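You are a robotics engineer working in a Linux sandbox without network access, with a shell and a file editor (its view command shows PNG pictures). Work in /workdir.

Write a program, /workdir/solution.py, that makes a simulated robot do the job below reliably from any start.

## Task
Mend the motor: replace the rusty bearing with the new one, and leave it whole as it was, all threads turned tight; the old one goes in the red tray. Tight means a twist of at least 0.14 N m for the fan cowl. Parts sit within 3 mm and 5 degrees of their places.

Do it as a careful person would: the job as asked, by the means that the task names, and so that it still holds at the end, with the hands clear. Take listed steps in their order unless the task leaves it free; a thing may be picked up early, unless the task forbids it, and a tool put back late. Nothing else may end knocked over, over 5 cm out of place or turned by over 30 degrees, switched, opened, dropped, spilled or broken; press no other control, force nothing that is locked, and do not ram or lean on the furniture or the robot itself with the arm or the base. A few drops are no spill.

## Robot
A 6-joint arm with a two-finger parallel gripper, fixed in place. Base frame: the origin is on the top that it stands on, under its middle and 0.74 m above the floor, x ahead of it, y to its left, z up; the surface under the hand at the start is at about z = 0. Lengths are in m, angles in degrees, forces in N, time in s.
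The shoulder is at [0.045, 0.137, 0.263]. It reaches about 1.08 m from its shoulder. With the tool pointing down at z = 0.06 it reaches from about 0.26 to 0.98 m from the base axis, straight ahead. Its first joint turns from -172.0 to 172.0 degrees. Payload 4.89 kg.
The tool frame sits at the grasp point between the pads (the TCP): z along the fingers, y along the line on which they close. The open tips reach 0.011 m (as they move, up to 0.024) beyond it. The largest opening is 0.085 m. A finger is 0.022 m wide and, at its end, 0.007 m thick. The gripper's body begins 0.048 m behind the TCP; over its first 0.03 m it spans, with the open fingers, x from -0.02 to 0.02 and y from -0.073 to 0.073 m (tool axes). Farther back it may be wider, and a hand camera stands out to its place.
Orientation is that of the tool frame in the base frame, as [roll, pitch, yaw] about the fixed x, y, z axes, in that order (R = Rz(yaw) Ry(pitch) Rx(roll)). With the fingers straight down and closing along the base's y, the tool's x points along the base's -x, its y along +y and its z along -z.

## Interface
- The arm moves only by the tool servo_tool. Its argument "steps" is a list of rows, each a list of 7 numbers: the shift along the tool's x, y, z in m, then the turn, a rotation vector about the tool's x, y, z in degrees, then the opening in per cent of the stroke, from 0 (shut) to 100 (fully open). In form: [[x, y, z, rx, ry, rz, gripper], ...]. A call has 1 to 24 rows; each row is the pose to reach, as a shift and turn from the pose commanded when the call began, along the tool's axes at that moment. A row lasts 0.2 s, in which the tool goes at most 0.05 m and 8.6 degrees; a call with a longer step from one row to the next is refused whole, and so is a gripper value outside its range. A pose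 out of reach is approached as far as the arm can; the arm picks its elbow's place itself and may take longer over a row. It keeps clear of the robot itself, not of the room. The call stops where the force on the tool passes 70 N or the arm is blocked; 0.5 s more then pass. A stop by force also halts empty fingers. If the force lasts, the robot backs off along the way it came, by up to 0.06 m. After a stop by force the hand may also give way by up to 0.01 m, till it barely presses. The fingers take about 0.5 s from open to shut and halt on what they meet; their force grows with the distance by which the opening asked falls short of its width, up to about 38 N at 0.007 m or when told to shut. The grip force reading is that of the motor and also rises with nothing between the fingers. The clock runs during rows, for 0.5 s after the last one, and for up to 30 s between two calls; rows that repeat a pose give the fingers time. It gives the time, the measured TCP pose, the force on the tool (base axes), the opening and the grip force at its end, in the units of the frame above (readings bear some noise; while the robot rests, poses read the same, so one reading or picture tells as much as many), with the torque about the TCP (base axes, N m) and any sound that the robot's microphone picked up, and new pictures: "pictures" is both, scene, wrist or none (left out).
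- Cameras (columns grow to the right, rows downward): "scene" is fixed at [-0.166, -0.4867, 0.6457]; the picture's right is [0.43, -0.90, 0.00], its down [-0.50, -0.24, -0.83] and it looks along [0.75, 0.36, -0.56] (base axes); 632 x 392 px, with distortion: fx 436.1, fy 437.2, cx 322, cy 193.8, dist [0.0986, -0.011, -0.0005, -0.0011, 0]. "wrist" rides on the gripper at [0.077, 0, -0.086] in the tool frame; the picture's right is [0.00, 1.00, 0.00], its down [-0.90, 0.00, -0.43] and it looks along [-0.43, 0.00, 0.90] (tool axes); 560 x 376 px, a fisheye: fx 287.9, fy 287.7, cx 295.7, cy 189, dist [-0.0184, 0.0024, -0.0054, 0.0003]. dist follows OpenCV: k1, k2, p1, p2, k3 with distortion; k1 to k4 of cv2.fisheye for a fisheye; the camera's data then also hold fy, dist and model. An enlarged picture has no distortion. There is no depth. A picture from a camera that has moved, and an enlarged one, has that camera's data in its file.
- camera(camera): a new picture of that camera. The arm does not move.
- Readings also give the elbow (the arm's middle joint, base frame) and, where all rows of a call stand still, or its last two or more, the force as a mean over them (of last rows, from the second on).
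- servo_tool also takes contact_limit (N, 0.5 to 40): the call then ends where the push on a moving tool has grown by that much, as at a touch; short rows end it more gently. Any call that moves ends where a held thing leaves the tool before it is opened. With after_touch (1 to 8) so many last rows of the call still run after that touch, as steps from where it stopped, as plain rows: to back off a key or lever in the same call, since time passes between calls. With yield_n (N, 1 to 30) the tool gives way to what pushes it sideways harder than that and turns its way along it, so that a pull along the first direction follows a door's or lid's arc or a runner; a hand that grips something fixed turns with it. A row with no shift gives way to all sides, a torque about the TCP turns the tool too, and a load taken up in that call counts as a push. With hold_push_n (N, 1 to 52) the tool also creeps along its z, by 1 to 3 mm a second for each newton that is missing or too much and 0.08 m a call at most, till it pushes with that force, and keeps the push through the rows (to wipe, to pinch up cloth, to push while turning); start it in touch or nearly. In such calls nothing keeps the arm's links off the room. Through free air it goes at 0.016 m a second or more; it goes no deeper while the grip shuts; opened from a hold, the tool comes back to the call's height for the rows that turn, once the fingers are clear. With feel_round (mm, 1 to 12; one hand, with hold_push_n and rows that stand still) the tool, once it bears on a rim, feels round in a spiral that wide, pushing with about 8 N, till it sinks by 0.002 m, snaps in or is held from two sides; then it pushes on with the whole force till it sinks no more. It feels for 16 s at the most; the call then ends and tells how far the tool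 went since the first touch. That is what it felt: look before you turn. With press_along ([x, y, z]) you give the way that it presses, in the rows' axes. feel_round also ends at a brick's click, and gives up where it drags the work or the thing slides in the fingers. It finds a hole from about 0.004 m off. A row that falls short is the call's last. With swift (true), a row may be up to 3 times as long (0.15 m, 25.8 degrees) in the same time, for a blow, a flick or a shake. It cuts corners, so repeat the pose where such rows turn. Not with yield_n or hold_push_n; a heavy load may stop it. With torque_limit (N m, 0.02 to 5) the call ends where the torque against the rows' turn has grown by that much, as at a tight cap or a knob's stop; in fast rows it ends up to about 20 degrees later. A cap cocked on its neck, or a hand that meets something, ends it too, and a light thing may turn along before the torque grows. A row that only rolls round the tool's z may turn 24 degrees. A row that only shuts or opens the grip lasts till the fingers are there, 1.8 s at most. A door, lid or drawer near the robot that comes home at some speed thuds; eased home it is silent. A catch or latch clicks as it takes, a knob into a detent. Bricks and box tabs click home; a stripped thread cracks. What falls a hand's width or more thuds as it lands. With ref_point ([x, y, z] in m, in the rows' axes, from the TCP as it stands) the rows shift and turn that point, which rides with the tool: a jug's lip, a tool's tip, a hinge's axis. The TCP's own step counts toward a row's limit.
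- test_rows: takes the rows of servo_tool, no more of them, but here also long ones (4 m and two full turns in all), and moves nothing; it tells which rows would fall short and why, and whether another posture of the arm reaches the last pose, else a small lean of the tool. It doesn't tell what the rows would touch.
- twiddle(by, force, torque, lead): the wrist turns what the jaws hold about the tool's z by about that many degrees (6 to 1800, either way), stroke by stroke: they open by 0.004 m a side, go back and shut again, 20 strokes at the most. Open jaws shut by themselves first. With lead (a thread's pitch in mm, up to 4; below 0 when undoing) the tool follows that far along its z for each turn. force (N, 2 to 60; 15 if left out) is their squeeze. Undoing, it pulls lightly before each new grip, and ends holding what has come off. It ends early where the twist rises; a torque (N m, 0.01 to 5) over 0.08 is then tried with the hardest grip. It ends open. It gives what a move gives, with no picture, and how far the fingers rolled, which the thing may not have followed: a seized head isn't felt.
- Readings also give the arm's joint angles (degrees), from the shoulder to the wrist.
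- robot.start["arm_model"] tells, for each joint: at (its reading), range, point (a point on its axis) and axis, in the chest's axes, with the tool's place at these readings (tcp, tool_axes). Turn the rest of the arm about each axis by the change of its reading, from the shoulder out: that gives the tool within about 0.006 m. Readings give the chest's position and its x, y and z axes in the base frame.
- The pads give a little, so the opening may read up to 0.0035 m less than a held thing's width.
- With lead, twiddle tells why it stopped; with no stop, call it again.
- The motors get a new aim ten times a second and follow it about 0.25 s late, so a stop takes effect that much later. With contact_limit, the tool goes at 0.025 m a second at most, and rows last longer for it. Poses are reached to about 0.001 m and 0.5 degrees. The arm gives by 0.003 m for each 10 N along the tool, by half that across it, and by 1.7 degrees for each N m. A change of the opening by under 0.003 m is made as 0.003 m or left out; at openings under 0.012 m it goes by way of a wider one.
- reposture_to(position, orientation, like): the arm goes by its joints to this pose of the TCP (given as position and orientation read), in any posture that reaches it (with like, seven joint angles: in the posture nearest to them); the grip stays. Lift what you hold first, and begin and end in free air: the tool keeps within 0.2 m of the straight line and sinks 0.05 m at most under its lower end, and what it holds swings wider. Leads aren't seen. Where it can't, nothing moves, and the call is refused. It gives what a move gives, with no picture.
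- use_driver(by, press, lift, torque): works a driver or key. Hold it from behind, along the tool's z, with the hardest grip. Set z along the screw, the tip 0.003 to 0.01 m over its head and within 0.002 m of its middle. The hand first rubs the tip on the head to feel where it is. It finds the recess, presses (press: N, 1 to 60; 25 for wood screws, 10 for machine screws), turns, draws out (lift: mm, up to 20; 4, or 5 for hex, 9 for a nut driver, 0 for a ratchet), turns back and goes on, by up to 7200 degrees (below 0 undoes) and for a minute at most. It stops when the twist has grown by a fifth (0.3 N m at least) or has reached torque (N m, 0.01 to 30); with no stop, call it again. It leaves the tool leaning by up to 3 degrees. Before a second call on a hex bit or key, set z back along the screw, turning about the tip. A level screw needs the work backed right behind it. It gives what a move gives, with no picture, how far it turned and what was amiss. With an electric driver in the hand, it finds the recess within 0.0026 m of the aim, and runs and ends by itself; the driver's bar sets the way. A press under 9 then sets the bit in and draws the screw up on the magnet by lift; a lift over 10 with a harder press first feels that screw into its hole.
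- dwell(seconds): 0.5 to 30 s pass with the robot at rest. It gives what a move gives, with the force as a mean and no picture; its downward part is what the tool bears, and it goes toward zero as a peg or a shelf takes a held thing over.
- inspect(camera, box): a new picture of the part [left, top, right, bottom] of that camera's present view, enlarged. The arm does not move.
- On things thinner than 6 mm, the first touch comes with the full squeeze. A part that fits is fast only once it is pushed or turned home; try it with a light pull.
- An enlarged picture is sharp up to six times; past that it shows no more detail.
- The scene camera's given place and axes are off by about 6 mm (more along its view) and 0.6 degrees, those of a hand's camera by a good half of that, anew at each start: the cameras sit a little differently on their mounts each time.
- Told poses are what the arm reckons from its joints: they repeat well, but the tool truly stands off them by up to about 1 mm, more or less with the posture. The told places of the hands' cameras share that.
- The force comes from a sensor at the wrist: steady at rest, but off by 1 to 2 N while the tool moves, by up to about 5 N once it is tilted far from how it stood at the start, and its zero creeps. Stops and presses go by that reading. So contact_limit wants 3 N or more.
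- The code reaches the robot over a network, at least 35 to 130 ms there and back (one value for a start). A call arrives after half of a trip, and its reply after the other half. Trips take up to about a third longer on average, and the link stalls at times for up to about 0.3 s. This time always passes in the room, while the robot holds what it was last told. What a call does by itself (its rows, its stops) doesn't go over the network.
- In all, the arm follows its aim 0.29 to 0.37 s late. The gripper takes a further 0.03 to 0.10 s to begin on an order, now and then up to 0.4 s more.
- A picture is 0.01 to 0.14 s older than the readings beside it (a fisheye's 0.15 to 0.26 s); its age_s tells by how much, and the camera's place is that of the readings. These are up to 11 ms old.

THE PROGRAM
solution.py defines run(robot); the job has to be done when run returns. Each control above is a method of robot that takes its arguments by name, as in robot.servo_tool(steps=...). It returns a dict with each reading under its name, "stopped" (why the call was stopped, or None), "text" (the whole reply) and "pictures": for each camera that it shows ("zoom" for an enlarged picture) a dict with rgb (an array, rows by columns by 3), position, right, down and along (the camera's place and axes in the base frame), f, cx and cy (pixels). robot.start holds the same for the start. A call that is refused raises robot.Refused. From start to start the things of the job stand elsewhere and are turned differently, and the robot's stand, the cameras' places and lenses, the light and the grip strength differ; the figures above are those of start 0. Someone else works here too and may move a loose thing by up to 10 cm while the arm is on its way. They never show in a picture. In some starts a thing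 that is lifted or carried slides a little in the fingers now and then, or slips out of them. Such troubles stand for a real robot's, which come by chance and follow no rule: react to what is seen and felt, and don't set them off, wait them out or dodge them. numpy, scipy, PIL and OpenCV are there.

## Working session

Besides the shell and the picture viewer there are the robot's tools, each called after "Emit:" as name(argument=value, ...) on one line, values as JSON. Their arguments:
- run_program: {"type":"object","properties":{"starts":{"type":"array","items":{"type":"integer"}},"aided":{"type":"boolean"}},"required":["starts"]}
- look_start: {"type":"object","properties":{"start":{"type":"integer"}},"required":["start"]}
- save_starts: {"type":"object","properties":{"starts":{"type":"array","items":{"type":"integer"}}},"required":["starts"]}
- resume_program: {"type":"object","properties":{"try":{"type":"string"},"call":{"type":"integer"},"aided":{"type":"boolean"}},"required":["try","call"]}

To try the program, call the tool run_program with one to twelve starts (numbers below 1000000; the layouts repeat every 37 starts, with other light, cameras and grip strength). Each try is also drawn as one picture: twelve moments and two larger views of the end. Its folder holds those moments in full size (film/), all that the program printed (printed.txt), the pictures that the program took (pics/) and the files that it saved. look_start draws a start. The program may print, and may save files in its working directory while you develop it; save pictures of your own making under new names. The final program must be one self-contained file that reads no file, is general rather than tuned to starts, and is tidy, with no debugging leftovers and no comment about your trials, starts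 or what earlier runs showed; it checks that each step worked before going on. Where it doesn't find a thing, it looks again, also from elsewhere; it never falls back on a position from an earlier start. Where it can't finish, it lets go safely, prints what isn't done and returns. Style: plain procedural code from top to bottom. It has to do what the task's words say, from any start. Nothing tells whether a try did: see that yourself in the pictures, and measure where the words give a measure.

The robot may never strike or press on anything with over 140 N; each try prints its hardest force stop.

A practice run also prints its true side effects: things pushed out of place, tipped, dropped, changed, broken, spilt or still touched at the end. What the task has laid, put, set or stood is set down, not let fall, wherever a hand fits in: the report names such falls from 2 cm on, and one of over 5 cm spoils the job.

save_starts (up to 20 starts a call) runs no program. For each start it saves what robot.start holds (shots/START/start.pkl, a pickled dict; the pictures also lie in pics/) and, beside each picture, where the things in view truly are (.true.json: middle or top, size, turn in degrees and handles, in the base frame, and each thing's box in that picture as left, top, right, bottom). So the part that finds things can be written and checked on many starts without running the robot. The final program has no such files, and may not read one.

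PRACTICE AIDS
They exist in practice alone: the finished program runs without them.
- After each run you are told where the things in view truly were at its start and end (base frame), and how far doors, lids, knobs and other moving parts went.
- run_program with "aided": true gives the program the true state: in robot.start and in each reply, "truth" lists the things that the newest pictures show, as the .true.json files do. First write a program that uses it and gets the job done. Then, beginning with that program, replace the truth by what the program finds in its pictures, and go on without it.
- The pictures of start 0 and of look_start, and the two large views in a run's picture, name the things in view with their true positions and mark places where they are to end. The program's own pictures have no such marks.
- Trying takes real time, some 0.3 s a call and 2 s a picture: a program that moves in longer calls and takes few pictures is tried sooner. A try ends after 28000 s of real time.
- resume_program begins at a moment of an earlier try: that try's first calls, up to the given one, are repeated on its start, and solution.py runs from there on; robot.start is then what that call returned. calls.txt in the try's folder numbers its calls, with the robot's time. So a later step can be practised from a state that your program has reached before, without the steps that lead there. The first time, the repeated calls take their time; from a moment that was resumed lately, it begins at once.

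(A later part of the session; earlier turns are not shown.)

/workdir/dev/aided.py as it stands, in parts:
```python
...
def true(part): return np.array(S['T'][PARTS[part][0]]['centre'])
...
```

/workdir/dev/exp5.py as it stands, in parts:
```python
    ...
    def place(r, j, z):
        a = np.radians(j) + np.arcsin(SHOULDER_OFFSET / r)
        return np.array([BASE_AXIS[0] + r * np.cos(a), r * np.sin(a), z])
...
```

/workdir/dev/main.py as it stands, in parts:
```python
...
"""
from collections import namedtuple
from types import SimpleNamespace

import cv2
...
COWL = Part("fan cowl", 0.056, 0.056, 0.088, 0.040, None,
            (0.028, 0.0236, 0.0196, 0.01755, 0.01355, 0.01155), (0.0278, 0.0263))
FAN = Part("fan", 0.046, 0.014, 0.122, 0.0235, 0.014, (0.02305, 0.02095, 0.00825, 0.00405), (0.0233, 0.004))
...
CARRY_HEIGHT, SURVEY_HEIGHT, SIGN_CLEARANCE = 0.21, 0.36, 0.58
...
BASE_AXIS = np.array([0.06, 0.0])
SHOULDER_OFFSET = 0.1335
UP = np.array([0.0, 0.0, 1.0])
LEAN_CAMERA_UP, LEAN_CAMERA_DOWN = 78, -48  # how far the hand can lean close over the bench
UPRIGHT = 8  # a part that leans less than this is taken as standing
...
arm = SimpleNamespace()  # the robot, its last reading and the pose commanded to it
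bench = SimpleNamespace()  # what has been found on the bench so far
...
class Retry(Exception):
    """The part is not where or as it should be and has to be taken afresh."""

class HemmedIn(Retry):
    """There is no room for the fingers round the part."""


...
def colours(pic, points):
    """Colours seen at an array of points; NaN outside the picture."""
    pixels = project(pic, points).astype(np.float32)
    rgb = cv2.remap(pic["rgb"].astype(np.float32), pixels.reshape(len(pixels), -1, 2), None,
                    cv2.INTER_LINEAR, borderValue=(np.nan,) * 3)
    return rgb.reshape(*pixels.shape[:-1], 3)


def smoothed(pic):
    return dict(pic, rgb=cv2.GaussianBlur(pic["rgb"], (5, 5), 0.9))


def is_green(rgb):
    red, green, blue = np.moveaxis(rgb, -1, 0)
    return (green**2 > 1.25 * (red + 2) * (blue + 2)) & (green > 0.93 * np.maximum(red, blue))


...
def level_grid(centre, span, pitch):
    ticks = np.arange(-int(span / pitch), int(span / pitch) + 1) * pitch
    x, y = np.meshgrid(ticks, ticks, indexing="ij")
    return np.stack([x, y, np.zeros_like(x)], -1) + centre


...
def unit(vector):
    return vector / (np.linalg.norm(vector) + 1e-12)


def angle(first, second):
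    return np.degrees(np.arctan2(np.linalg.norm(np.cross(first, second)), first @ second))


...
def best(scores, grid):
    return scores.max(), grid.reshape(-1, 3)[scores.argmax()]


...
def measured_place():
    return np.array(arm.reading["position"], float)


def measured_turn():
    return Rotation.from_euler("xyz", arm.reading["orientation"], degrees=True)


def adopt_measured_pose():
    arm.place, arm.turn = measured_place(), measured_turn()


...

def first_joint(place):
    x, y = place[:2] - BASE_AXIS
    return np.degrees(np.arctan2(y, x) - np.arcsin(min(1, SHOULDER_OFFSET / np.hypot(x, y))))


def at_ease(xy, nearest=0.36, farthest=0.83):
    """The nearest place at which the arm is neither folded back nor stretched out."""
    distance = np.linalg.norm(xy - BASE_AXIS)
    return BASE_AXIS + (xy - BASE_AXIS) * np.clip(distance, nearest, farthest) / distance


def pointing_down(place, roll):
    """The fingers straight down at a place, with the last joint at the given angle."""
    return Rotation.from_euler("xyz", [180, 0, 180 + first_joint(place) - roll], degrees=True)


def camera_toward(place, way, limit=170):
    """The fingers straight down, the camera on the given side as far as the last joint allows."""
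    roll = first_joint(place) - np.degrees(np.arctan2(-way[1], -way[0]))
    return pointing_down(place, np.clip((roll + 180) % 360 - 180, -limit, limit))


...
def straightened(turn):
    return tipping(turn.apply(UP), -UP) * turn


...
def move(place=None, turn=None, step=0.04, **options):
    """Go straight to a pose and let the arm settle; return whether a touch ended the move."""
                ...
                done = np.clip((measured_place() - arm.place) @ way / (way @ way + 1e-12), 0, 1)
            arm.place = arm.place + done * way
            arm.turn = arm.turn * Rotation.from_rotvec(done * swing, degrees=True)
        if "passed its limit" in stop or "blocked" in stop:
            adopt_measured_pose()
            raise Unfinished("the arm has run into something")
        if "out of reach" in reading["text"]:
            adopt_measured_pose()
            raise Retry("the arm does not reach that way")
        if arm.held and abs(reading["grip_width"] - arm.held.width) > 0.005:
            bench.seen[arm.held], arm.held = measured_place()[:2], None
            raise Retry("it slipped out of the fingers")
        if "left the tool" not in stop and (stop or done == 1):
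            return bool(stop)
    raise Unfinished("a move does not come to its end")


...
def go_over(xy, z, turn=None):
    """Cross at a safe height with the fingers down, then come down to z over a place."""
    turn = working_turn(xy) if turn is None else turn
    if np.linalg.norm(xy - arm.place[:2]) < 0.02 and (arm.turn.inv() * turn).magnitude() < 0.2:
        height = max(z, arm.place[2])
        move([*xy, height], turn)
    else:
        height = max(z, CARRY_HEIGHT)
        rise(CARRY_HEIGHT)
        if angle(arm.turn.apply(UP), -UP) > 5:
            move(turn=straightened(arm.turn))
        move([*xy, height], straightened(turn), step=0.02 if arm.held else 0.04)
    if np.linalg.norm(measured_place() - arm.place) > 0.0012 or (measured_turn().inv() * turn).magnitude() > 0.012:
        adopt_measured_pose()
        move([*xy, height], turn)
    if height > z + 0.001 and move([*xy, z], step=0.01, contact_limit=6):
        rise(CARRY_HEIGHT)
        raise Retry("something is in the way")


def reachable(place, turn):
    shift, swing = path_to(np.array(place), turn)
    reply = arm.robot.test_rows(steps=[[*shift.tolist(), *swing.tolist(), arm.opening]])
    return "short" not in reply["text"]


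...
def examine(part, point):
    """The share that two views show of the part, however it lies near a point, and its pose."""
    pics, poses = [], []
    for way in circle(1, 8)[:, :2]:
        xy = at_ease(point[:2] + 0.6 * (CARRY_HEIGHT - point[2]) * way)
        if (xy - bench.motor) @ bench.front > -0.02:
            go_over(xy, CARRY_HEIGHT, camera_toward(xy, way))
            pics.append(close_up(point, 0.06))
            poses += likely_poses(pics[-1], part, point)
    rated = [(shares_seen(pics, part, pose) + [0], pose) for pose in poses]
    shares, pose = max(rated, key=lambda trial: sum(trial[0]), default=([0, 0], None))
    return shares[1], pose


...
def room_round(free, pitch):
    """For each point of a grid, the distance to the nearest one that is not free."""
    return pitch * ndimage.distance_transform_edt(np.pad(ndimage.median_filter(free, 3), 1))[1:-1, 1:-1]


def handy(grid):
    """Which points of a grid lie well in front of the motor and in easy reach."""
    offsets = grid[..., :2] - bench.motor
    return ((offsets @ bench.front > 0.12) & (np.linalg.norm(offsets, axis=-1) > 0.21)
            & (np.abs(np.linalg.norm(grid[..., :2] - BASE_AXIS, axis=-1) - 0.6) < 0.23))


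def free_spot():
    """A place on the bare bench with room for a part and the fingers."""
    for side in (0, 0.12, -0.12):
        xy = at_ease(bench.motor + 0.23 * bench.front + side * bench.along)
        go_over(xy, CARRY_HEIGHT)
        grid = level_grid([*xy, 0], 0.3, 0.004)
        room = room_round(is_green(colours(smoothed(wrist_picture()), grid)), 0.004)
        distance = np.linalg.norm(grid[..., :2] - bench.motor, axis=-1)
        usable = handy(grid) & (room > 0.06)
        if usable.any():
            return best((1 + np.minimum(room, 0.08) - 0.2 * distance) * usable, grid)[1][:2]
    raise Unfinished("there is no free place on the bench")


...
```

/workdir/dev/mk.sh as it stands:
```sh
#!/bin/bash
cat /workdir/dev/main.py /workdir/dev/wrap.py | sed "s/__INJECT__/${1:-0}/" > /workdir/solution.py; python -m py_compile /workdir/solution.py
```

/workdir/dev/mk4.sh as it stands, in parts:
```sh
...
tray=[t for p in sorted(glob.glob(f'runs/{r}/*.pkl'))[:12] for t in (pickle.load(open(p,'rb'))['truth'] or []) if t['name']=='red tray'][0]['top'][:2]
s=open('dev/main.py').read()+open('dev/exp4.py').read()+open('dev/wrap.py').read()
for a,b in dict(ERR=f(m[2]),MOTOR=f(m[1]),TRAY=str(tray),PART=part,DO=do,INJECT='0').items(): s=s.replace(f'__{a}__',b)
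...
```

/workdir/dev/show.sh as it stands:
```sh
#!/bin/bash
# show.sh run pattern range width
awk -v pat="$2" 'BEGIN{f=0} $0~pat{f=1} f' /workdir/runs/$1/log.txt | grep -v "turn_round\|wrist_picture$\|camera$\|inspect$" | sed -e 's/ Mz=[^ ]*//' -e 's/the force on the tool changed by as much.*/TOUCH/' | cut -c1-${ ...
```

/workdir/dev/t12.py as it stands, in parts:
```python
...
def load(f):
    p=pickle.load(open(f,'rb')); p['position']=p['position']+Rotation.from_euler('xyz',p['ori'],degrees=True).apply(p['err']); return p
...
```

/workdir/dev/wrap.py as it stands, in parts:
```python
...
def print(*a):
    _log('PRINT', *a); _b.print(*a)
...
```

```bash
cd /workdir; cp dev/main.py dev/main_v3.py; python - <<'P'
s=open('dev/main.py').read()
def rep(a,b,n=1):
    global s
    assert s.count(a)==n,(a,s.count(a))
    s=s.replace(a,b)
rep('''SHOULDER_OFFSET = 0.1335
''','''SHOULDER_OFFSET = 0.1335
MAST_ANGLE = -103  # past this the first joint brings the arm up against the mast on its stand
''')
rep('''class HemmedIn(Retry):
    """There is no room for the fingers round the part."""''','''class NoRoom(Retry):
    """The hand or the arm cannot get to the part."""''')
s=s.replace('HemmedIn','NoRoom')
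rep('raise Retry("the arm does not reach that way")','raise NoRoom("the arm does not reach that way")')
rep('''def first_joint(place):
    x, y = place[:2] - BASE_AXIS
    return np.degrees(np.arctan2(y, x) - np.arcsin(min(1, SHOULDER_OFFSET / np.hypot(x, y))))


def at_ease(xy, nearest=0.36, farthest=0.83):
    """The nearest place at which the arm is neither folded back nor stretched out."""
    distance = np.linalg.norm(xy - BASE_AXIS)
    return BASE_AXIS + (xy - BASE_AXIS) * np.clip(distance, nearest, farthest) / distance
''','''def first_joint(place):
    x, y = np.moveaxis(place[..., :2] - BASE_AXIS, -1, 0)
    return np.degrees(np.arctan2(y, x) - np.arcsin(SHOULDER_OFFSET / np.hypot(x, y).clip(SHOULDER_OFFSET)))


def off_mast(xy):
    """A place swung round the base, if need be, until the arm is clear of the mast."""
    swing = Rotation.from_euler("z", max(0, MAST_ANGLE - first_joint(xy)), degrees=True)
    return BASE_AXIS + swing.as_matrix()[:2, :2] @ (xy - BASE_AXIS)


def at_ease(xy, nearest=0.36, farthest=0.83):
    """The nearest place at which the arm is neither cramped nor stretched out."""
    distance = np.linalg.norm(xy - BASE_AXIS)
    return off_mast(BASE_AXIS + (xy - BASE_AXIS) * np.clip(distance, nearest, farthest) / distance)
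''')
rep('''        if angle(arm.turn.apply(UP), -UP) > 5:
            move(turn=straightened(arm.turn))
        move([*xy, height], straightened(turn), step=0.02 if arm.held else 0.04)
    if np.linalg.norm(measured_place() - arm.place) > 0.0012 or (measured_turn().inv() * turn).magnitude() > 0.012:
        adopt_measured_pose()
        move([*xy, height], turn)
''','''        if angle(arm.turn.apply(UP), -UP) > 5 or first_joint(arm.place) < MAST_ANGLE - 1:
            move([*off_mast(arm.place[:2]), arm.place[2]], straightened(arm.turn), step=0.02)
        move([*off_mast(xy), height], straightened(turn), step=0.02 if arm.held else 0.04)
    miss = np.linalg.norm(measured_place() - [*xy, height])
    if miss > 0.0012 or (measured_turn().inv() * turn).magnitude() > 0.012:
        adopt_measured_pose()
        move([*xy, height], turn, step=0.02)
''')
rep('''        if (xy - bench.motor) @ bench.front > -0.02:
            go_over(xy, CARRY_HEIGHT, camera_toward(xy, way))
''','''        turn = camera_toward(xy, way)
        if (xy - bench.motor) @ bench.front > -0.02 and reachable([*xy, CARRY_HEIGHT], turn):
            go_over(xy, CARRY_HEIGHT, turn)
''')
rep('''    return ((offsets @ bench.front > 0.12) & (np.linalg.norm(offsets, axis=-1) > 0.21)
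            & (np.abs(np.linalg.norm(grid[..., :2] - BASE_AXIS, axis=-1) - 0.6) < 0.23))
''','''    in_reach = np.abs(np.linalg.norm(grid[..., :2] - BASE_AXIS, axis=-1) - 0.6) < 0.23
    in_front = (offsets @ bench.front > 0.12) & (np.linalg.norm(offsets, axis=-1) > 0.21)
    return in_front & in_reach & (first_joint(grid) > MAST_ANGLE)
''')
open('dev/main.py','w').write(s)
P
cat /tmp/bash_jobs.1000/69e852c8b8a6/stdout; ps aux --sort=-%cpu | head -5
```

```text
034_start16 130       true fan cowl [0.652, -0.216, 0.028] tilt 180
   (0.0283, 0.0254) 3 [0.84 0.82 0.81 0.79 0.78 0.74 0.  ] (array([ 0.6497, -0.2169,  0.0251]), 178)
   (0.028, 0.0256) 4 [0.78 0.72 0.71 0.7  0.67 0.64 0.  ] (array([ 0.6497, -0.2156,  0.0255]), 180)
019_start10 194       true fan cowl [0.706, -0.304, 0.028] tilt 180
   (0.0283, 0.0254) 8 [0.84 0.81 0.81 0.81 0.81 0.81 0.8  0.77 0.  ] (array([ 0.7064, -0.3018,  0.0272]), 179)
   (0.028, 0.0256) 6 [0.78 0.75 0.74 0.72 0.7  0.69 0.67 0.65 0.  ] (array([ 0.7073, -0.3018,  0.0263]), 180)
019_start10 332       true fan cowl [0.595, -0.293, 0.028] tilt 90
   (0.0283, 0.0254) 15 [0.83 0.69 0.68 0.67 0.6  0.59 0.   0.   0.  ] (array([ 0.5963, -0.2907,  0.0279]), 89)
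   (0.028, 0.0256) 12 [0.82 0.67 0.67 0.66 0.63 0.62 0.   0.   0.  ] (array([ 0.5963, -0.2909,  0.0283]), 89)
019_start10 175       true fan cowl [0.706, -0.304, 0.028] tilt 180
   (0.0283, 0.0254) 1 [0 0 0 0 0 0] (array([ 0.5855, -0.1543,  0.0853]), 172)
   (0.028, 0.0256) 0 [0 0] None
USER       PID %CPU %MEM    VSZ   RSS TTY      STAT START   TIME COMMAND
root         1  0.5  0.3  65644 13880 ?        S<Ll Dec30   2:24 /process_api --firecracker-init --addr 0.0.0.0:2024 --max-ws-buffer-size 32768 --block-local-connections --log-vsock-port 5002 --control-vsock-port 5001 --listen-vsock-port 2024 --tcp-readiness-only --auth-required
root      6890  0.4  0.0      0     0 ?        I    02:30   0:24 [kdamond.0]
root      7593  0.0  0.0      0     0 ?        I    03:35   0:00 [kworker/0:1-cgroup_free]
```

```bash
cd /workdir; sed -i 's/(0.0278, 0.0263))/(0.0283, 0.0254))/' dev/main.py; cat > dev/t16.py <<'P'
import pickle,sys,re,json,glob,numpy as np
sys.path.insert(0,'dev')
from main import *
import main
np.set_printoptions(suppress=True,precision=3,linewidth=200)
for k in (14,6,18,0,4,11,3):
    s=pickle.load(open(f'shots/{k}/start.pkl','rb')); pic=s['pictures']['scene']
    t=json.load(open(glob.glob(f'shots/{k}/pics/*scene.true.json')[0])); t=t if isinstance(t,list) else t.get('things',t)
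    d={x['name']:np.array(x.get('centre',x.get('top',x.get('middle'))))[:2] for x in t}
    m=d['fan cowl']; al=unit(m-d['red tray']); fr=np.array([al[1],-al[0]])
    ds=np.arange(0.1,0.8,0.01); out=[]
    for side in (-0.1,0,0.1):
        g=is_green(colours(smoothed(pic),np.array([[[*(m+x*fr+side*al),0] for x in ds]])))[0]
        out.append(round(ds[np.where(g)[0].max()],2) if g.any() else None)
    print(k,m,out)
for a in (0.5,0.55,0.6):
  for c in (-0.065,-0.115,-0.165,-0.215):
    R=Rotation.from_euler('z',-45,degrees=True).as_matrix()[:2,:2]
    m=R@[a,c]; tray=R@[a-0.24,c-0.025]; white=R@[a+0.13,c-0.13]
    bench.motor=m; bench.along=unit(m-tray); bench.front=np.array([bench.along[1],-bench.along[0]])
    grid=level_grid([*m,0],0.6,0.004); P=grid[...,:2]
    free=(np.linalg.norm(P-m,axis=-1)>0.08)&(np.linalg.norm(P-tray,axis=-1)>0.08)&(np.linalg.norm(P-white,axis=-1)>0.08)&((P-m)@(R@[0,-1])<0.38)
    spots=[]
    for i in range(4):
        room=room_round(free,0.004); us=handy(grid)&(room>0.06)
        if not us.any(): break
        sp=best((1+np.minimum(room,0.08)-0.2*np.linalg.norm(P-m,axis=-1))*us,grid)[1][:2]; spots.append(sp)
        free&=np.linalg.norm(P-sp,axis=-1)>0.045
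    print(m,'tray',tray,round(first_joint(tray)),len(spots),np.array(spots).tolist() and np.round(spots,2).tolist())
P
python dev/t16.py
```

```text
14 [ 0.272 -0.435] [np.float64(0.36), np.float64(0.37), np.float64(0.38)]
6 [ 0.343 -0.435] [np.float64(0.36), np.float64(0.37), np.float64(0.38)]
18 [ 0.343 -0.435] [np.float64(0.35), np.float64(0.36), np.float64(0.37)]
0 [ 0.55  -0.165] [np.float64(0.36), np.float64(0.37), np.float64(0.38)]
4 [ 0.266 -0.601] [np.float64(0.37), np.float64(0.38), np.float64(0.35)]
11 [ 0.55  -0.285] [np.float64(0.36), np.float64(0.37), np.float64(0.38)]
3 [ 0.45  -0.215] [np.float64(0.36), np.float64(0.34), np.float64(0.25)]
[ 0.308 -0.4  ] tray [ 0.12  -0.247] -108 4 [[0.11, -0.48], [0.15, -0.6], [0.44, -0.67], [0.21, -0.71]]
[ 0.272 -0.435] tray [ 0.085 -0.283] -113 4 [[0.11, -0.57], [0.13, -0.69], [0.41, -0.7], [0.27, -0.77]]
[ 0.237 -0.47 ] tray [ 0.049 -0.318] -117 4 [[0.07, -0.6], [0.09, -0.73], [0.37, -0.74], [0.24, -0.81]]
[ 0.202 -0.506] tray [ 0.014 -0.354] -119 3 [[0.05, -0.66], [0.34, -0.77], [0.07, -0.78]]
[ 0.343 -0.435] tray [ 0.156 -0.283] -98 4 [[0.15, -0.51], [0.19, -0.63], [0.48, -0.7], [0.24, -0.74]]
[ 0.308 -0.47 ] tray [ 0.12  -0.318] -104 4 [[0.11, -0.55], [0.15, -0.67], [0.44, -0.73], [0.21, -0.78]]
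[ 0.272 -0.506] tray [ 0.085 -0.354] -108 3 [[0.08, -0.58], [0.12, -0.7], [0.17, -0.81]]
[ 0.237 -0.541] tray [ 0.049 -0.389] -112 2 [[0.07, -0.67], [0.09, -0.8]]
[ 0.378 -0.47 ] tray [ 0.191 -0.318] -90 4 [[0.18, -0.55], [0.22, -0.67], [0.1, -0.45], [0.28, -0.78]]
[ 0.343 -0.506] tray [ 0.156 -0.354] -96 4 [[0.15, -0.58], [0.19, -0.7], [0.09, -0.49], [0.24, -0.81]]
[ 0.308 -0.541] tray [ 0.12  -0.389] -101 3 [[0.11, -0.62], [0.15, -0.74], [0.04, -0.7]]
[ 0.272 -0.576] tray [ 0.085 -0.424] -105 2 [[0.08, -0.65], [0.12, -0.77]]
```

```bash
cd /workdir; python - <<'P'
s=open('dev/main.py').read()
def rep(a,b,n=1):
    global s
    assert s.count(a)==n,(a,s.count(a))
    s=s.replace(a,b)
rep('''def handy(grid):
    """Which points of a grid lie well in front of the motor and in easy reach."""
    offsets = grid[..., :2] - bench.motor
    in_reach = np.abs(np.linalg.norm(grid[..., :2] - BASE_AXIS, axis=-1) - 0.6) < 0.23
    in_front = (offsets @ bench.front > 0.12) & (np.linalg.norm(offsets, axis=-1) > 0.21)
    return in_front & in_reach & (first_joint(grid) > MAST_ANGLE)
''','''def handy(grid, slack=0):
    """Which points of a grid lie well in front of the motor and in easy reach."""
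    offsets = grid[..., :2] - bench.motor
    reach = np.linalg.norm(grid[..., :2] - BASE_AXIS, axis=-1)
    in_front = (offsets @ bench.front > 0.12 - slack) & (np.linalg.norm(offsets, axis=-1) > 0.21 - slack)
    return in_front & (reach > 0.37) & (reach < 0.83 + slack) & (first_joint(grid) > MAST_ANGLE)
''')
rep('''    for side in (0, 0.12, -0.12):
        xy = at_ease(bench.motor + 0.23''','''    for slack, side in product((0, 0.06), (0, 0.12, -0.12)):
        xy = at_ease(bench.motor + 0.23''')
rep("usable = handy(grid) & (room > 0.06)","usable = handy(grid, slack) & (room > 0.06)")
rep("from collections import namedtuple\n","from collections import namedtuple\nfrom itertools import product\n")
open('dev/main.py','w').write(s)
P
sed -i 's/us=handy(grid)&(room>0.06)/us=handy(grid)\&(room>0.06); us=us if us.any() else handy(grid,0.06)\&(room>0.06)/' dev/t16.py; python dev/t16.py | tail -12; cat runs/034_start15/printed.txt; cat runs/034_start2/printed.txt runs/034_start19/printed.txt
```

```text
[ 0.308 -0.4  ] tray [ 0.12  -0.247] -108 4 [[0.11, -0.48], [0.15, -0.6], [0.44, -0.67], [0.21, -0.71]]
[ 0.272 -0.435] tray [ 0.085 -0.283] -113 4 [[0.11, -0.57], [0.13, -0.69], [0.41, -0.7], [0.27, -0.77]]
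[ 0.237 -0.47 ] tray [ 0.049 -0.318] -117 4 [[0.07, -0.6], [0.09, -0.73], [0.37, -0.74], [0.24, -0.81]]
[ 0.202 -0.506] tray [ 0.014 -0.354] -119 4 [[0.05, -0.66], [0.34, -0.77], [0.07, -0.78], [0.2, -0.85]]
[ 0.343 -0.435] tray [ 0.156 -0.283] -98 4 [[0.15, -0.51], [0.19, -0.63], [0.48, -0.7], [0.24, -0.74]]
[ 0.308 -0.47 ] tray [ 0.12  -0.318] -104 4 [[0.11, -0.55], [0.15, -0.67], [0.44, -0.73], [0.21, -0.78]]
[ 0.272 -0.506] tray [ 0.085 -0.354] -108 4 [[0.08, -0.58], [0.12, -0.7], [0.17, -0.81], [0.43, -0.71]]
[ 0.237 -0.541] tray [ 0.049 -0.389] -112 4 [[0.07, -0.67], [0.09, -0.8], [0.08, -0.54], [0.39, -0.74]]
[ 0.378 -0.47 ] tray [ 0.191 -0.318] -90 4 [[0.18, -0.55], [0.22, -0.67], [0.1, -0.45], [0.28, -0.78]]
[ 0.343 -0.506] tray [ 0.156 -0.354] -96 4 [[0.15, -0.58], [0.19, -0.7], [0.09, -0.49], [0.24, -0.81]]
[ 0.308 -0.541] tray [ 0.12  -0.389] -101 4 [[0.11, -0.62], [0.15, -0.74], [0.04, -0.7], [0.46, -0.74]]
[ 0.272 -0.576] tray [ 0.085 -0.424] -105 4 [[0.08, -0.65], [0.12, -0.77], [0.43, -0.78], [0.17, -0.88]]
INJECT fan take>rise
fan: it slipped out of the fingers
INJECT end shield park>free_spot>go_over
end shield: it slipped out of the fingers
end shield: it is not between the fingers
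end shield: it had to be stood up first
INJECT new bearing refit>put_on_shaft>go_over
new bearing: it slipped out of the fingers
new bearing: the fingers do not go down round it
new bearing: the fingers do not go down round it
new bearing: the fingers do not go down round it
new bearing: the fingers do not go down round it
new bearing: the fingers do not go down round it
new bearing: the fingers do not go down round it
new bearing: the fingers do not go down round it
Stopped: new bearing: the fingers do not go down round it. Not done: refit the new bearing, refit the end shield, refit the fan, refit the fan cowl
INJECT end shield park>free_spot>go_over
end shield: it slipped out of the fingers
end shield: it had to be stood up first
INJECT end shield park>set_down>go_over
end shield: it slipped out of the fingers
INJECT end shield stand_up>set_down>go_over
end shield: it slipped out of the fingers
Stopped: the end shield is nowhere to be seen. Not done: park the end shield, scrap the rusty bearing, refit the new bearing, refit the end shield, refit the fan, refit the fan cowl
INJECT end shield park>set_down>go_over
end shield: it slipped out of the fingers
Stopped: the end shield is nowhere to be seen. Not done: park the end shield, scrap the rusty bearing, refit the new bearing, refit the end shield, refit the fan, refit the fan cowl
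```

```bash
cd /workdir; dev/mk.sh 0; grep -n "_INJECT =" solution.py; python -c "import ast;ast.parse(open('solution.py').read())"
```

```text
990:_INJECT = 0
```

Emit:
run_program(starts=[14,125,117,129,118,115,121,127,113,116,126,130], aided=true)

```text
start 14: the program ran to its end; ended at 691 s after 311 calls; force stops 0; side effects: none; picture: runs/036_start14/film.png
truly, at the start (base frame, m): new bearing middle [0.331, -0.68, 0.009], turned -31.0 degrees; motor fan middle [0.272, -0.435, 0.129], turned -45.0 degrees; fan cowl middle [0.272, -0.435, 0.116], turned -45.0 degrees; red tray top [0.085, -0.283, 0.004], turned -45.0 degrees
truly, at the end (base frame, m): motor fan middle [0.272, -0.435, 0.129], turned -45.0 degrees; fan cowl middle [0.272, -0.435, 0.116], turned -46.0 degrees; rusty bearing middle [0.091, -0.293, 0.009], turned -59.0 degrees; red tray top [0.091, -0.29, 0.004], turned -45.0 degrees; leaflet middle [0.487, -0.347, 0.133], turned -52.0 degrees; red tray middle [0.091, -0.29, 0.015], turned -45.0 degrees; white spares tray middle [0.331, -0.68, 0.007], turned -31.0 degrees
The motor is mended and the rusty bearing lies in the red tray.

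start 125: the program ran to its end; ended at 672 s after 280 calls; force stops 0; side effects: none; picture: runs/036_start125/film.png
truly, at the start (base frame, m): new bearing middle [0.33, -0.68, 0.009], turned -31.0 degrees; motor fan middle [0.272, -0.435, 0.129], turned -45.0 degrees; fan cowl middle [0.272, -0.435, 0.116], turned -45.0 degrees; red tray top [0.085, -0.283, 0.004], turned -45.0 degrees; red tray middle [0.085, -0.283, 0.015], turned -45.0 degrees; leaflet middle [0.487, -0.347, 0.133], turned -52.0 degrees
truly, at the end (base frame, m): motor fan middle [0.272, -0.435, 0.129], turned -45.0 degrees; fan cowl middle [0.272, -0.435, 0.116], turned -44.0 degrees; rusty bearing middle [0.088, -0.291, 0.009], turned -61.0 degrees; red tray top [0.091, -0.291, 0.004], turned -45.0 degrees; leaflet middle [0.487, -0.347, 0.133], turned -52.0 degrees; red tray middle [0.091, -0.291, 0.015], turned -45.0 degrees; white spares tray middle [0.33, -0.68, 0.007], turned -31.0 degrees
The motor is mended and the rusty bearing lies in the red tray.

start 117: the program ran to its end; ended at 672 s after 302 calls; force stops 0; side effects: none; picture: runs/036_start117/film.png
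truly, at the start (base frame, m): new bearing middle [0.407, -0.625, 0.009], turned -58.0 degrees; motor fan middle [0.343, -0.435, 0.129], turned -45.0 degrees; fan cowl middle [0.343, -0.435, 0.116], turned -45.0 degrees; red tray top [0.156, -0.283, 0.004], turned -45.0 degrees; red tray middle [0.156, -0.283, 0.015], turned -45.0 degrees; white spares tray middle [0.407, -0.625, 0.007], turned -58.0 degrees; leaflet middle [0.537, -0.251, 0.133], turned -46.0 degrees
truly, at the end (base frame, m): motor fan middle [0.343, -0.435, 0.129], turned -45.0 degrees; fan cowl middle [0.343, -0.435, 0.116], turned -46.0 degrees; rusty bearing middle [0.15, -0.28, 0.009], turned -46.0 degrees; red tray top [0.155, -0.281, 0.004], turned -45.0 degrees; leaflet middle [0.537, -0.251, 0.133], turned -46.0 degrees; white spares tray middle [0.407, -0.625, 0.007], turned -58.0 degrees; red tray middle [0.155, -0.281, 0.015], turned -45.0 degrees
end shield: it slipped out of the fingers
The motor is mended and the rusty bearing lies in the red tray.

start 129: the program ran to its end; ended at 679 s after 295 calls; force stops 0; side effects: none; picture: runs/036_start129/film.png
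truly, at the start (base frame, m): new bearing middle [0.459, -0.659, 0.009], turned -22.0 degrees; motor fan middle [0.343, -0.435, 0.129], turned -45.0 degrees; fan cowl middle [0.343, -0.435, 0.116], turned -45.0 degrees; red tray top [0.156, -0.283, 0.004], turned -45.0 degrees
truly, at the end (base frame, m): motor fan middle [0.343, -0.435, 0.129], turned -45.0 degrees; fan cowl middle [0.343, -0.435, 0.116], turned -43.0 degrees; rusty bearing middle [0.149, -0.283, 0.009], turned 31.0 degrees; red tray top [0.156, -0.283, 0.004], turned -45.0 degrees; leaflet middle [0.609, -0.353, 0.133], turned -37.0 degrees; red tray middle [0.156, -0.283, 0.015], turned -45.0 degrees; white spares tray middle [0.459, -0.659, 0.007], turned -22.0 degrees
rusty bearing: it slipped out of the fingers
The motor is mended and the rusty bearing lies in the red tray.

start 118: the program ran to its end; ended at 627 s after 280 calls; force stops 0; side effects: none; picture: runs/036_start118/film.png
truly, at the start (base frame, m): new bearing middle [0.268, -0.371, 0.008], turned 73.0 degrees; motor fan middle [0.165, -0.6, 0.129], turned 90.0 degrees; fan cowl middle [0.165, -0.6, 0.116], turned 90.0 degrees; red tray top [0.19, -0.84, 0.004], turned 90.0 degrees; white spares tray middle [0.268, -0.371, 0.007], turned 73.0 degrees
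truly, at the end (base frame, m): motor fan middle [0.165, -0.6, 0.129], turned 90.0 degrees; fan cowl middle [0.165, -0.6, 0.116], turned -91.0 degrees; rusty bearing middle [0.191, -0.84, 0.008], turned 90.0 degrees; red tray top [0.19, -0.84, 0.004], turned 90.0 degrees; leaflet middle [-0.068, -0.476, 0.133], turned 73.0 degrees; red tray middle [0.19, -0.84, 0.015], turned 90.0 degrees; white spares tray middle [0.268, -0.37, 0.007], turned 73.0 degrees
The motor is mended and the rusty bearing lies in the red tray.

start 115: the program ran to its end; ended at 652 s after 276 calls; force stops 0; side effects: none; picture: runs/036_start115/film.png
truly, at the start (base frame, m): new bearing middle [0.328, -0.384, 0.008], turned 111.0 degrees; motor fan middle [0.265, -0.6, 0.129], turned 90.0 degrees; fan cowl middle [0.265, -0.6, 0.116], turned 90.0 degrees; red tray top [0.29, -0.84, 0.004], turned 90.0 degrees; white spares tray middle [0.328, -0.384, 0.007], turned 111.0 degrees
truly, at the end (base frame, m): motor fan middle [0.265, -0.6, 0.129], turned 90.0 degrees; fan cowl middle [0.265, -0.6, 0.116], turned -88.0 degrees; rusty bearing middle [0.29, -0.841, 0.008], turned 90.0 degrees; red tray top [0.29, -0.84, 0.004], turned 90.0 degrees; white spares tray middle [0.328, -0.384, 0.007], turned 111.0 degrees; leaflet middle [-0.045, -0.597, 0.133], turned 87.0 degrees; red tray middle [0.29, -0.84, 0.015], turned 90.0 degrees
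The motor is mended and the rusty bearing lies in the red tray.

start 121: the program ran to its end; ended at 758 s after 353 calls; force stops 0; side effects: none; picture: runs/036_start121/film.png
truly, at the start (base frame, m): new bearing middle [0.773, -0.119, 0.009], turned 12.0 degrees; motor fan middle [0.6, -0.165, 0.129], turned 0.0 degrees; fan cowl middle [0.6, -0.165, 0.116], turned 0.0 degrees; red tray top [0.36, -0.19, 0.004], turned 0.0 degrees; leaflet middle [0.535, 0.067, 0.133], turned 2.0 degrees; red tray middle [0.36, -0.19, 0.015], turned 0.0 degrees; white spares tray middle [0.773, -0.119, 0.007], turned 12.0 degrees
truly, at the end (base frame, m): motor fan middle [0.6, -0.165, 0.129], turned 0.0 degrees; fan cowl middle [0.6, -0.165, 0.116], turned -2.0 degrees; rusty bearing middle [0.359, -0.189, 0.009], turned 9.0 degrees; red tray top [0.36, -0.19, 0.004], turned 0.0 degrees; leaflet middle [0.535, 0.067, 0.133], turned 2.0 degrees; white spares tray middle [0.773, -0.119, 0.007], turned 12.0 degrees; red tray middle [0.36, -0.19, 0.015], turned 0.0 degrees
rusty bearing: it slipped out of the fingers
rusty bearing: it slipped out of the fingers
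rusty bearing: it slipped out of the fingers
rusty bearing: it slipped out of the fingers
The motor is mended and the rusty bearing lies in the red tray.

start 127: the program ran to its end; ended at 617 s after 269 calls; force stops 0; side effects: none; picture: runs/036_start127/film.png
truly, at the start (base frame, m): new bearing middle [0.31, -0.278, 0.009], turned -173.0 degrees; motor fan middle [0.55, -0.285, 0.129], turned -180.0 degrees; fan cowl middle [0.55, -0.285, 0.116], turned -180.0 degrees; red tray top [0.79, -0.26, 0.004], turned -180.0 degrees
truly, at the end (base frame, m): motor fan middle [0.55, -0.285, 0.129], turned -180.0 degrees; fan cowl middle [0.55, -0.285, 0.116], turned -1.0 degrees; rusty bearing middle [0.79, -0.26, 0.009], turned 180.0 degrees; red tray top [0.79, -0.26, 0.004], turned 180.0 degrees; leaflet middle [0.424, -0.485, 0.133], turned -179.0 degrees; red tray middle [0.79, -0.26, 0.015], turned 180.0 degrees; white spares tray middle [0.31, -0.278, 0.007], turned -173.0 degrees
The motor is mended and the rusty bearing lies in the red tray.

start 113: the program ran to its end; ended at 634 s after 280 calls; force stops 0; side effects: none; picture: runs/036_start113/film.png
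truly, at the start (base frame, m): new bearing middle [0.613, -0.275, 0.009], turned 21.0 degrees; motor fan middle [0.55, -0.115, 0.129], turned 0.0 degrees; fan cowl middle [0.55, -0.115, 0.116], turned 0.0 degrees; red tray top [0.31, -0.14, 0.004], turned 0.0 degrees; leaflet middle [0.499, 0.119, 0.133], turned 10.0 degrees
truly, at the end (base frame, m): motor fan middle [0.55, -0.115, 0.129], turned 0.0 degrees; fan cowl middle [0.55, -0.115, 0.116], turned 2.0 degrees; rusty bearing middle [0.304, -0.146, 0.009], turned -5.0 degrees; red tray top [0.31, -0.14, 0.004], turned 0.0 degrees; leaflet middle [0.499, 0.119, 0.133], turned 10.0 degrees; white spares tray middle [0.614, -0.275, 0.007], turned 21.0 degrees; red tray middle [0.31, -0.14, 0.015], turned 0.0 degrees
The motor is mended and the rusty bearing lies in the red tray.

start 116: the program ran to its end; ended at 663 s after 278 calls; force stops 0; side effects: none; picture: runs/036_start116/film.png
truly, at the start (base frame, m): new bearing middle [0.725, -0.275, 0.009], turned 36.0 degrees; motor fan middle [0.5, -0.215, 0.129], turned 0.0 degrees; fan cowl middle [0.5, -0.215, 0.116], turned 0.0 degrees; red tray top [0.26, -0.24, 0.004], turned 0.0 degrees
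truly, at the end (base frame, m): motor fan middle [0.5, -0.215, 0.129], turned 0.0 degrees; fan cowl middle [0.5, -0.215, 0.116], turned -2.0 degrees; rusty bearing middle [0.257, -0.239, 0.009], turned -22.0 degrees; red tray top [0.26, -0.24, 0.004], turned 0.0 degrees; leaflet middle [0.462, 0.035, 0.133], turned -4.0 degrees; white spares tray middle [0.725, -0.275, 0.007], turned 36.0 degrees; red tray middle [0.26, -0.24, 0.015], turned 0.0 degrees
The motor is mended and the rusty bearing lies in the red tray.

start 126: the program ran to its end; ended at 665 s after 276 calls; force stops 0; side effects: none; picture: runs/036_start126/film.png
truly, at the start (base frame, m): new bearing middle [0.346, -0.33, 0.009], turned -142.0 degrees; motor fan middle [0.55, -0.285, 0.129], turned -180.0 degrees; fan cowl middle [0.55, -0.285, 0.116], turned -180.0 degrees; red tray top [0.79, -0.26, 0.004], turned -180.0 degrees; white spares tray middle [0.346, -0.33, 0.007], turned -142.0 degrees
truly, at the end (base frame, m): motor fan middle [0.55, -0.285, 0.129], turned 180.0 degrees; fan cowl middle [0.55, -0.285, 0.116], turned 1.0 degrees; rusty bearing middle [0.789, -0.261, 0.009], turned 178.0 degrees; red tray top [0.79, -0.26, 0.004], turned 180.0 degrees; white spares tray middle [0.346, -0.33, 0.007], turned -142.0 degrees; leaflet middle [0.67, -0.562, 0.133], turned -166.0 degrees; red tray middle [0.79, -0.26, 0.015], turned 180.0 degrees
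The motor is mended and the rusty bearing lies in the red tray.

start 130: the program ran to its end; ended at 628 s after 285 calls; force stops 0; side effects: none; picture: runs/036_start130/film.png
truly, at the start (base frame, m): new bearing middle [0.788, -0.229, 0.009], turned 4.0 degrees; motor fan middle [0.6, -0.065, 0.129], turned 0.0 degrees; fan cowl middle [0.6, -0.065, 0.116], turned 0.0 degrees; red tray top [0.36, -0.09, 0.004], turned 0.0 degrees; red tray middle [0.36, -0.09, 0.015], turned 0.0 degrees
truly, at the end (base frame, m): motor fan middle [0.6, -0.065, 0.129], turned 0.0 degrees; fan cowl middle [0.6, -0.065, 0.116], turned 1.0 degrees; rusty bearing middle [0.359, -0.09, 0.009], turned 0.0 degrees; red tray top [0.36, -0.09, 0.004], turned 0.0 degrees; leaflet middle [0.559, 0.121, 0.133], turned -9.0 degrees; red tray middle [0.36, -0.09, 0.015], turned 0.0 degrees; white spares tray middle [0.789, -0.229, 0.007], turned 4.0 degrees
The motor is mended and the rusty bearing lies in the red tray.
```

```bash
cd /workdir; grep -n "true red tray" runs/036_start14/log.txt runs/036_start125/log.txt; dev/show.sh 036_start14 "scrap>find_tray" 1,24p 230
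```

```text
runs/036_start14/log.txt:8:      true red tray [0.085, -0.283, 0.015] tilt 0
runs/036_start14/log.txt:183:      true red tray [0.09, -0.29, 0.015] tilt 0
runs/036_start125/log.txt:5:      true red tray [0.085, -0.283, 0.015] tilt 0
runs/036_start125/log.txt:183:      true red tray [0.091, -0.291, 0.015] tilt 0
118 scrap>reachable test_rows would fall short: row 1 (row 1: the arm would meet the robot's body; short by 0.011 m and 1.0 degrees; no clear posture reaches the last pose from here; it does with the tool turned by [2.0, 15.0, 0.0
119 scrap>reachable test_rows would fall short: row 1 (row 1: the arm would meet the robot's body; short by 0.036 m and 2.0 degrees; no clear posture reaches the last pose from here; it does with the tool turned by [-9.0, 12.0, 2.
120 scrap>reachable test_rows every row is in reach
121 scrap>set_down>go_over t=301.8 p=[0.1312, -0.2866, 0.2099] o=[179.7, 0.0, -141.4] F=[-0.2, -1.0, -0.9] w=0.0296 j6=-141.5 
      true rusty bearing [0.132, -0.286, 0.191] tilt 0
122 scrap>set_down>go_over t=303.5 p=[0.0888, -0.2946, 0.2099] o=[161.7, 7.2, -142.6] F=[-0.3, 0.3, -0.6] w=0.0296 j6=-140.0 
      true rusty bearing [0.087, -0.288, 0.192] tilt 20
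123 scrap>set_down>go_over t=310.8 p=[0.089, -0.2952, 0.0567] o=[161.8, 7.2, -142.6] F=[0.3, 0.1, -0.5] w=0.0296 j6=-140.0 
      true rusty bearing [0.088, -0.289, 0.039] tilt 20
124 scrap>set_down>lower t=314.2 p=[0.0889, -0.2952, 0.0337] o=[161.8, 7.1, -142.6] F=[0.7, 0.5, 1.2] w=0.0296 j6=-140.0 stopped in row 15: TOUCH
      true rusty bearing [0.088, -0.289, 0.016] tilt 20
125 scrap>set_down>open_to t=315.8 p=[0.0887, -0.2956, 0.0344] o=[161.9, 7.1, -142.6] F=[0.2, -0.3, 2.7] w=0.0448 j6=-140.1 
      true rusty bearing [0.091, -0.293, 0.008] tilt 0
      true red tray [0.09, -0.29, 0.015] tilt 0
126 scrap>set_down>rise t=317.3 p=[0.0888, -0.2947, 0.0732] o=[161.8, 7.1, -142.6] F=[0.4, 0.1, -0.8] w=0.0448 j6=-140.0 
127 viewpoints>go_over>rise t=319.9 p=[0.0885, -0.2945, 0.2098] o=[161.6, 7.3, -142.6] F=[-0.5, 0.0, -0.1] w=0.0448 j6=-140.1 
128 find_tray>viewpoints>go_over t=321.6 p=[0.1306, -0.2872, 0.2102] o=[-179.9, 0.2, -141.4] F=[0.1, 0.2, 0.1] w=0.0448 j6=-141.9 
129 find_tray>viewpoints>go_over t=323.2 p=[0.115, -0.3559, 0.2099] o=[-179.6, -0.1, -132.9] F=[0.2, 0.2, -0.2] w=0.0448 j6=-150.4 
      face rusty bearing [ 0.0901 -0.2927  0.0126] share 0.86 tilt 1.1 OK
132 take>open_to t=324.9 p=[0.1149, -0.356, 0.2098] o=[-179.6, -0.1, -132.9] F=[0.8, 0.6, 0.2] w=0.0847 j6=-150.4 
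133 search_bench>viewpoints>go_over t=328.0 p=[0.3303, -0.6797, 0.2124] o=[-179.7, -0.1, -126.0] F=[-0.2, 0.2, 0.0] w=0.0847 j6=-133.0 
134 search_bench>viewpoints>go_over t=329.3 p=[0.3303, -0.6807, 0.2101] o=[-179.9, 0.3, -126.5] F=[-0.1, 0.2, -0.3] w=0.0847 j6=-132.5 
      face new bearing [ 0.3298 -0.68    0.0127] share 0.99 tilt 0.4 OK
137 search_bench>look_around>go_over t=331.0 p=[0.3303, -0.6807, 0.2102] o=[-179.9, 0.3, -126.5] F=[-0.1, 0.0, -0.1] w=0.0847 j6=-132.5 
```

```bash
cd /workdir; grep -n -B12 -A1 "PRINT rusty" runs/036_start121/log.txt | grep -v "inspect\|camera$" | cut -c1-250
```

```text
149-104 grasp>reach_round>go_over t=269.9 p=[0.5996, -0.1656, 0.1744] o=[-179.9, 0.1, -83.6] F=[0.0, 0.8, 0.2] Mz=0.01 w=0.0552 j6=-127.2 
150-105 grasp>reach_round>lower t=273.4 p=[0.6001, -0.1655, 0.1293] o=[-179.9, 0.1, -83.6] F=[0.6, 0.7, 0.5] Mz=0.01 w=0.0552 j6=-127.2 
152-      face rusty bearing [ 0.6001 -0.1662  0.1151] share 0.7 tilt 1.2 OK
153-107 take>grasp>open_to t=275.3 p=[0.6003, -0.1655, 0.1296] o=[-179.8, 0.1, -83.6] F=[2.2, 3.1, 0.8] Mz=0.0 w=0.0296 j6=-127.3 
154-108 take>pull_off t=276.8 p=[0.6003, -0.1655, 0.1296] o=[-179.8, 0.2, -83.6] F=[4.4, 1.8, -7.0] Mz=0.0 w=0.0296 j6=-127.3 
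155-109 take>pull_off t=278.4 p=[0.6002, -0.1655, 0.1296] o=[-179.8, 0.2, -83.6] F=[6.6, 0.9, -14.5] Mz=0.0 w=0.0296 j6=-127.3 
156-110 take>pull_off t=279.9 p=[0.5997, -0.1656, 0.13] o=[-179.8, 0.2, -83.6] F=[8.3, 0.0, -20.7] Mz=-0.01 w=0.0296 j6=-127.3 
157-111 take>pull_off t=281.4 p=[0.5997, -0.1651, 0.1308] o=[-179.9, 0.1, -83.5] F=[8.5, -2.7, -24.8] Mz=0.04 w=0.0296 j6=-127.3 
158-112 take>pull_off t=282.9 p=[0.5998, -0.1651, 0.1344] o=[-179.8, 0.3, -83.5] F=[10.6, -0.6, -25.4] Mz=0.01 w=0.0296 j6=-127.4 
159-113 take>pull_off t=284.5 p=[0.5999, -0.1651, 0.143] o=[-179.7, 0.1, -83.2] F=[7.4, -0.2, -13.2] Mz=0.15 w=0.0096 j6=-127.6 
160-      true rusty bearing [0.6, -0.165, 0.111] tilt 3
161:PRINT rusty bearing: it slipped out of the fingers
162-114 relax t=285.8 p=[0.6, -0.1651, 0.1431] o=[-179.8, 0.1, -83.4] F=[0.0, -0.3, -1.6] Mz=0.18 w=0.0096 j6=-127.4 
--
173-124 grasp>reach_round>lower t=303.1 p=[0.5992, -0.1658, 0.1296] o=[-179.8, 0.1, -83.9] F=[-0.5, 0.8, 0.3] Mz=0.0 w=0.0552 j6=-127.0 
175-      face rusty bearing [ 0.6002 -0.1663  0.1156] share 0.71 tilt 2.8 OK
176-126 take>grasp>open_to t=304.8 p=[0.6001, -0.1657, 0.1299] o=[-179.9, -0.3, -83.8] F=[-0.5, 0.2, 0.6] Mz=0.0 w=0.0301 j6=-126.9 
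177-127 take>pull_off t=306.3 p=[0.6001, -0.1657, 0.1299] o=[-180.0, -0.3, -83.8] F=[0.8, -0.3, -9.0] Mz=0.01 w=0.0301 j6=-126.8 
178-128 take>pull_off t=307.8 p=[0.6002, -0.1657, 0.13] o=[179.9, -0.3, -83.8] F=[2.1, -1.2, -16.5] Mz=0.01 w=0.0301 j6=-126.8 
179-129 take>pull_off t=309.4 p=[0.6001, -0.1654, 0.1305] o=[179.9, -0.3, -83.8] F=[4.0, -1.8, -21.1] Mz=0.01 w=0.0296 j6=-126.8 
180-      true rusty bearing [0.6, -0.165, 0.111] tilt 1
181-130 take>pull_off t=310.9 p=[0.5998, -0.1654, 0.1325] o=[179.9, -0.2, -83.8] F=[5.3, -2.3, -24.8] Mz=0.01 w=0.0296 j6=-126.8 
182-131 take>pull_off t=312.4 p=[0.5997, -0.1651, 0.1347] o=[179.9, -0.2, -83.8] F=[5.8, -2.1, -25.7] Mz=0.01 w=0.0296 j6=-126.8 
183-132 take>pull_off t=313.9 p=[0.6, -0.165, 0.1439] o=[-179.8, 0.0, -83.7] F=[4.4, 1.4, -13.5] Mz=0.1 w=0.0096 j6=-127.1 
184-      true rusty bearing [0.6, -0.165, 0.112] tilt 3
185:PRINT rusty bearing: it slipped out of the fingers
186-133 relax t=315.3 p=[0.6, -0.165, 0.1439] o=[-179.9, -0.1, -83.7] F=[-1.0, 0.7, -0.1] Mz=0.07 w=0.0096 j6=-127.1 
--
197-143 grasp>reach_round>lower t=332.6 p=[0.5991, -0.1657, 0.1305] o=[-179.9, -0.1, -83.7] F=[0.3, 0.9, -0.2] Mz=0.0 w=0.0552 j6=-127.1 
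199-      face rusty bearing [ 0.6002 -0.1663  0.1165] share 0.72 tilt 3.2 OK
200-145 take>grasp>open_to t=334.4 p=[0.5997, -0.1656, 0.1308] o=[-179.8, -0.1, -83.7] F=[2.7, 1.1, 0.0] Mz=0.01 w=0.0301 j6=-127.1 
201-146 take>pull_off t=335.9 p=[0.5998, -0.1656, 0.1309] o=[-179.9, -0.1, -83.7] F=[1.4, -0.2, -8.6] Mz=0.02 w=0.0301 j6=-127.1 
202-147 take>pull_off t=337.4 p=[0.5998, -0.1656, 0.131] o=[180.0, -0.1, -83.7] F=[3.1, -1.1, -16.6] Mz=0.02 w=0.0301 j6=-127.1 
203-148 take>pull_off t=339.0 p=[0.5998, -0.1655, 0.1317] o=[180.0, -0.1, -83.7] F=[4.3, -1.5, -21.1] Mz=0.02 w=0.0296 j6=-127.1 
204-      true rusty bearing [0.6, -0.165, 0.112] tilt 1
205-149 take>pull_off t=340.5 p=[0.5997, -0.1657, 0.1331] o=[180.0, 0.0, -83.7] F=[5.9, -2.2, -25.5] Mz=0.01 w=0.0296 j6=-127.1 
206-150 take>pull_off t=342.0 p=[0.5998, -0.1653, 0.1355] o=[180.0, 0.0, -83.7] F=[5.4, -2.1, -25.5] Mz=0.01 w=0.0296 j6=-127.1 
207-151 take>pull_off t=343.6 p=[0.6001, -0.1654, 0.144] o=[-179.9, 0.0, -83.5] F=[4.6, 0.9, -13.8] Mz=0.06 w=0.0096 j6=-127.3 
208-      true rusty bearing [0.6, -0.165, 0.112] tilt 3
209:PRINT rusty bearing: it slipped out of the fingers
210-152 relax t=344.9 p=[0.6001, -0.1654, 0.144] o=[-179.9, 0.0, -83.5] F=[-0.5, 1.0, -0.1] Mz=0.01 w=0.0096 j6=-127.2 
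--
228-      true rusty bearing [0.6, -0.165, 0.113] tilt 1
229-168 take>pull_off t=370.1 p=[0.5999, -0.1657, 0.1344] o=[-179.9, 0.0, -83.5] F=[3.4, -1.6, -24.8] Mz=-0.01 w=0.0296 j6=-127.3 
230-169 take>pull_off t=371.6 p=[0.5998, -0.1654, 0.1374] o=[-179.9, 0.0, -83.5] F=[3.3, -1.2, -24.7] Mz=-0.01 w=0.0296 j6=-127.3 
231-      true rusty bearing [0.6, -0.165, 0.117] tilt 0
232-170 take>pull_off t=373.1 p=[0.5998, -0.1656, 0.1413] o=[-179.9, 0.0, -83.5] F=[2.9, -1.0, -25.4] Mz=-0.02 w=0.0296 j6=-127.3 
233-      true rusty bearing [0.6, -0.165, 0.12] tilt 0
234-171 take>pull_off t=374.7 p=[0.5999, -0.1654, 0.1524] o=[-179.8, -0.1, -83.5] F=[0.6, 0.8, -0.4] Mz=-0.01 w=0.0296 j6=-127.2 
235-      true rusty bearing [0.6, -0.165, 0.131] tilt 0
236-172 take>rise t=376.8 p=[0.5997, -0.1652, 0.1754] o=[-179.9, 0.0, -83.5] F=[0.7, 0.0, -0.9] Mz=-0.01 w=0.0296 j6=-127.2 
237-      true rusty bearing [0.6, -0.165, 0.155] tilt 0
238-173 take>rise t=378.1 p=[0.5997, -0.1653, 0.2099] o=[-179.9, 0.0, -83.5] F=[0.4, 0.6, -0.7] Mz=-0.02 w=0.0 j6=-127.2 stopped in row 4: the held thing left the tool; the commanded pose is now the measured one
239-      true rusty bearing [0.601, -0.165, 0.125] tilt 10
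240:PRINT rusty bearing: it slipped out of the fingers
241-174 relax t=379.5 p=[0.5997, -0.1653, 0.2098] o=[-179.9, 0.0, -83.5] F=[0.5, 0.2, -0.5] Mz=-0.01 w=0.0 j6=-127.2 
```

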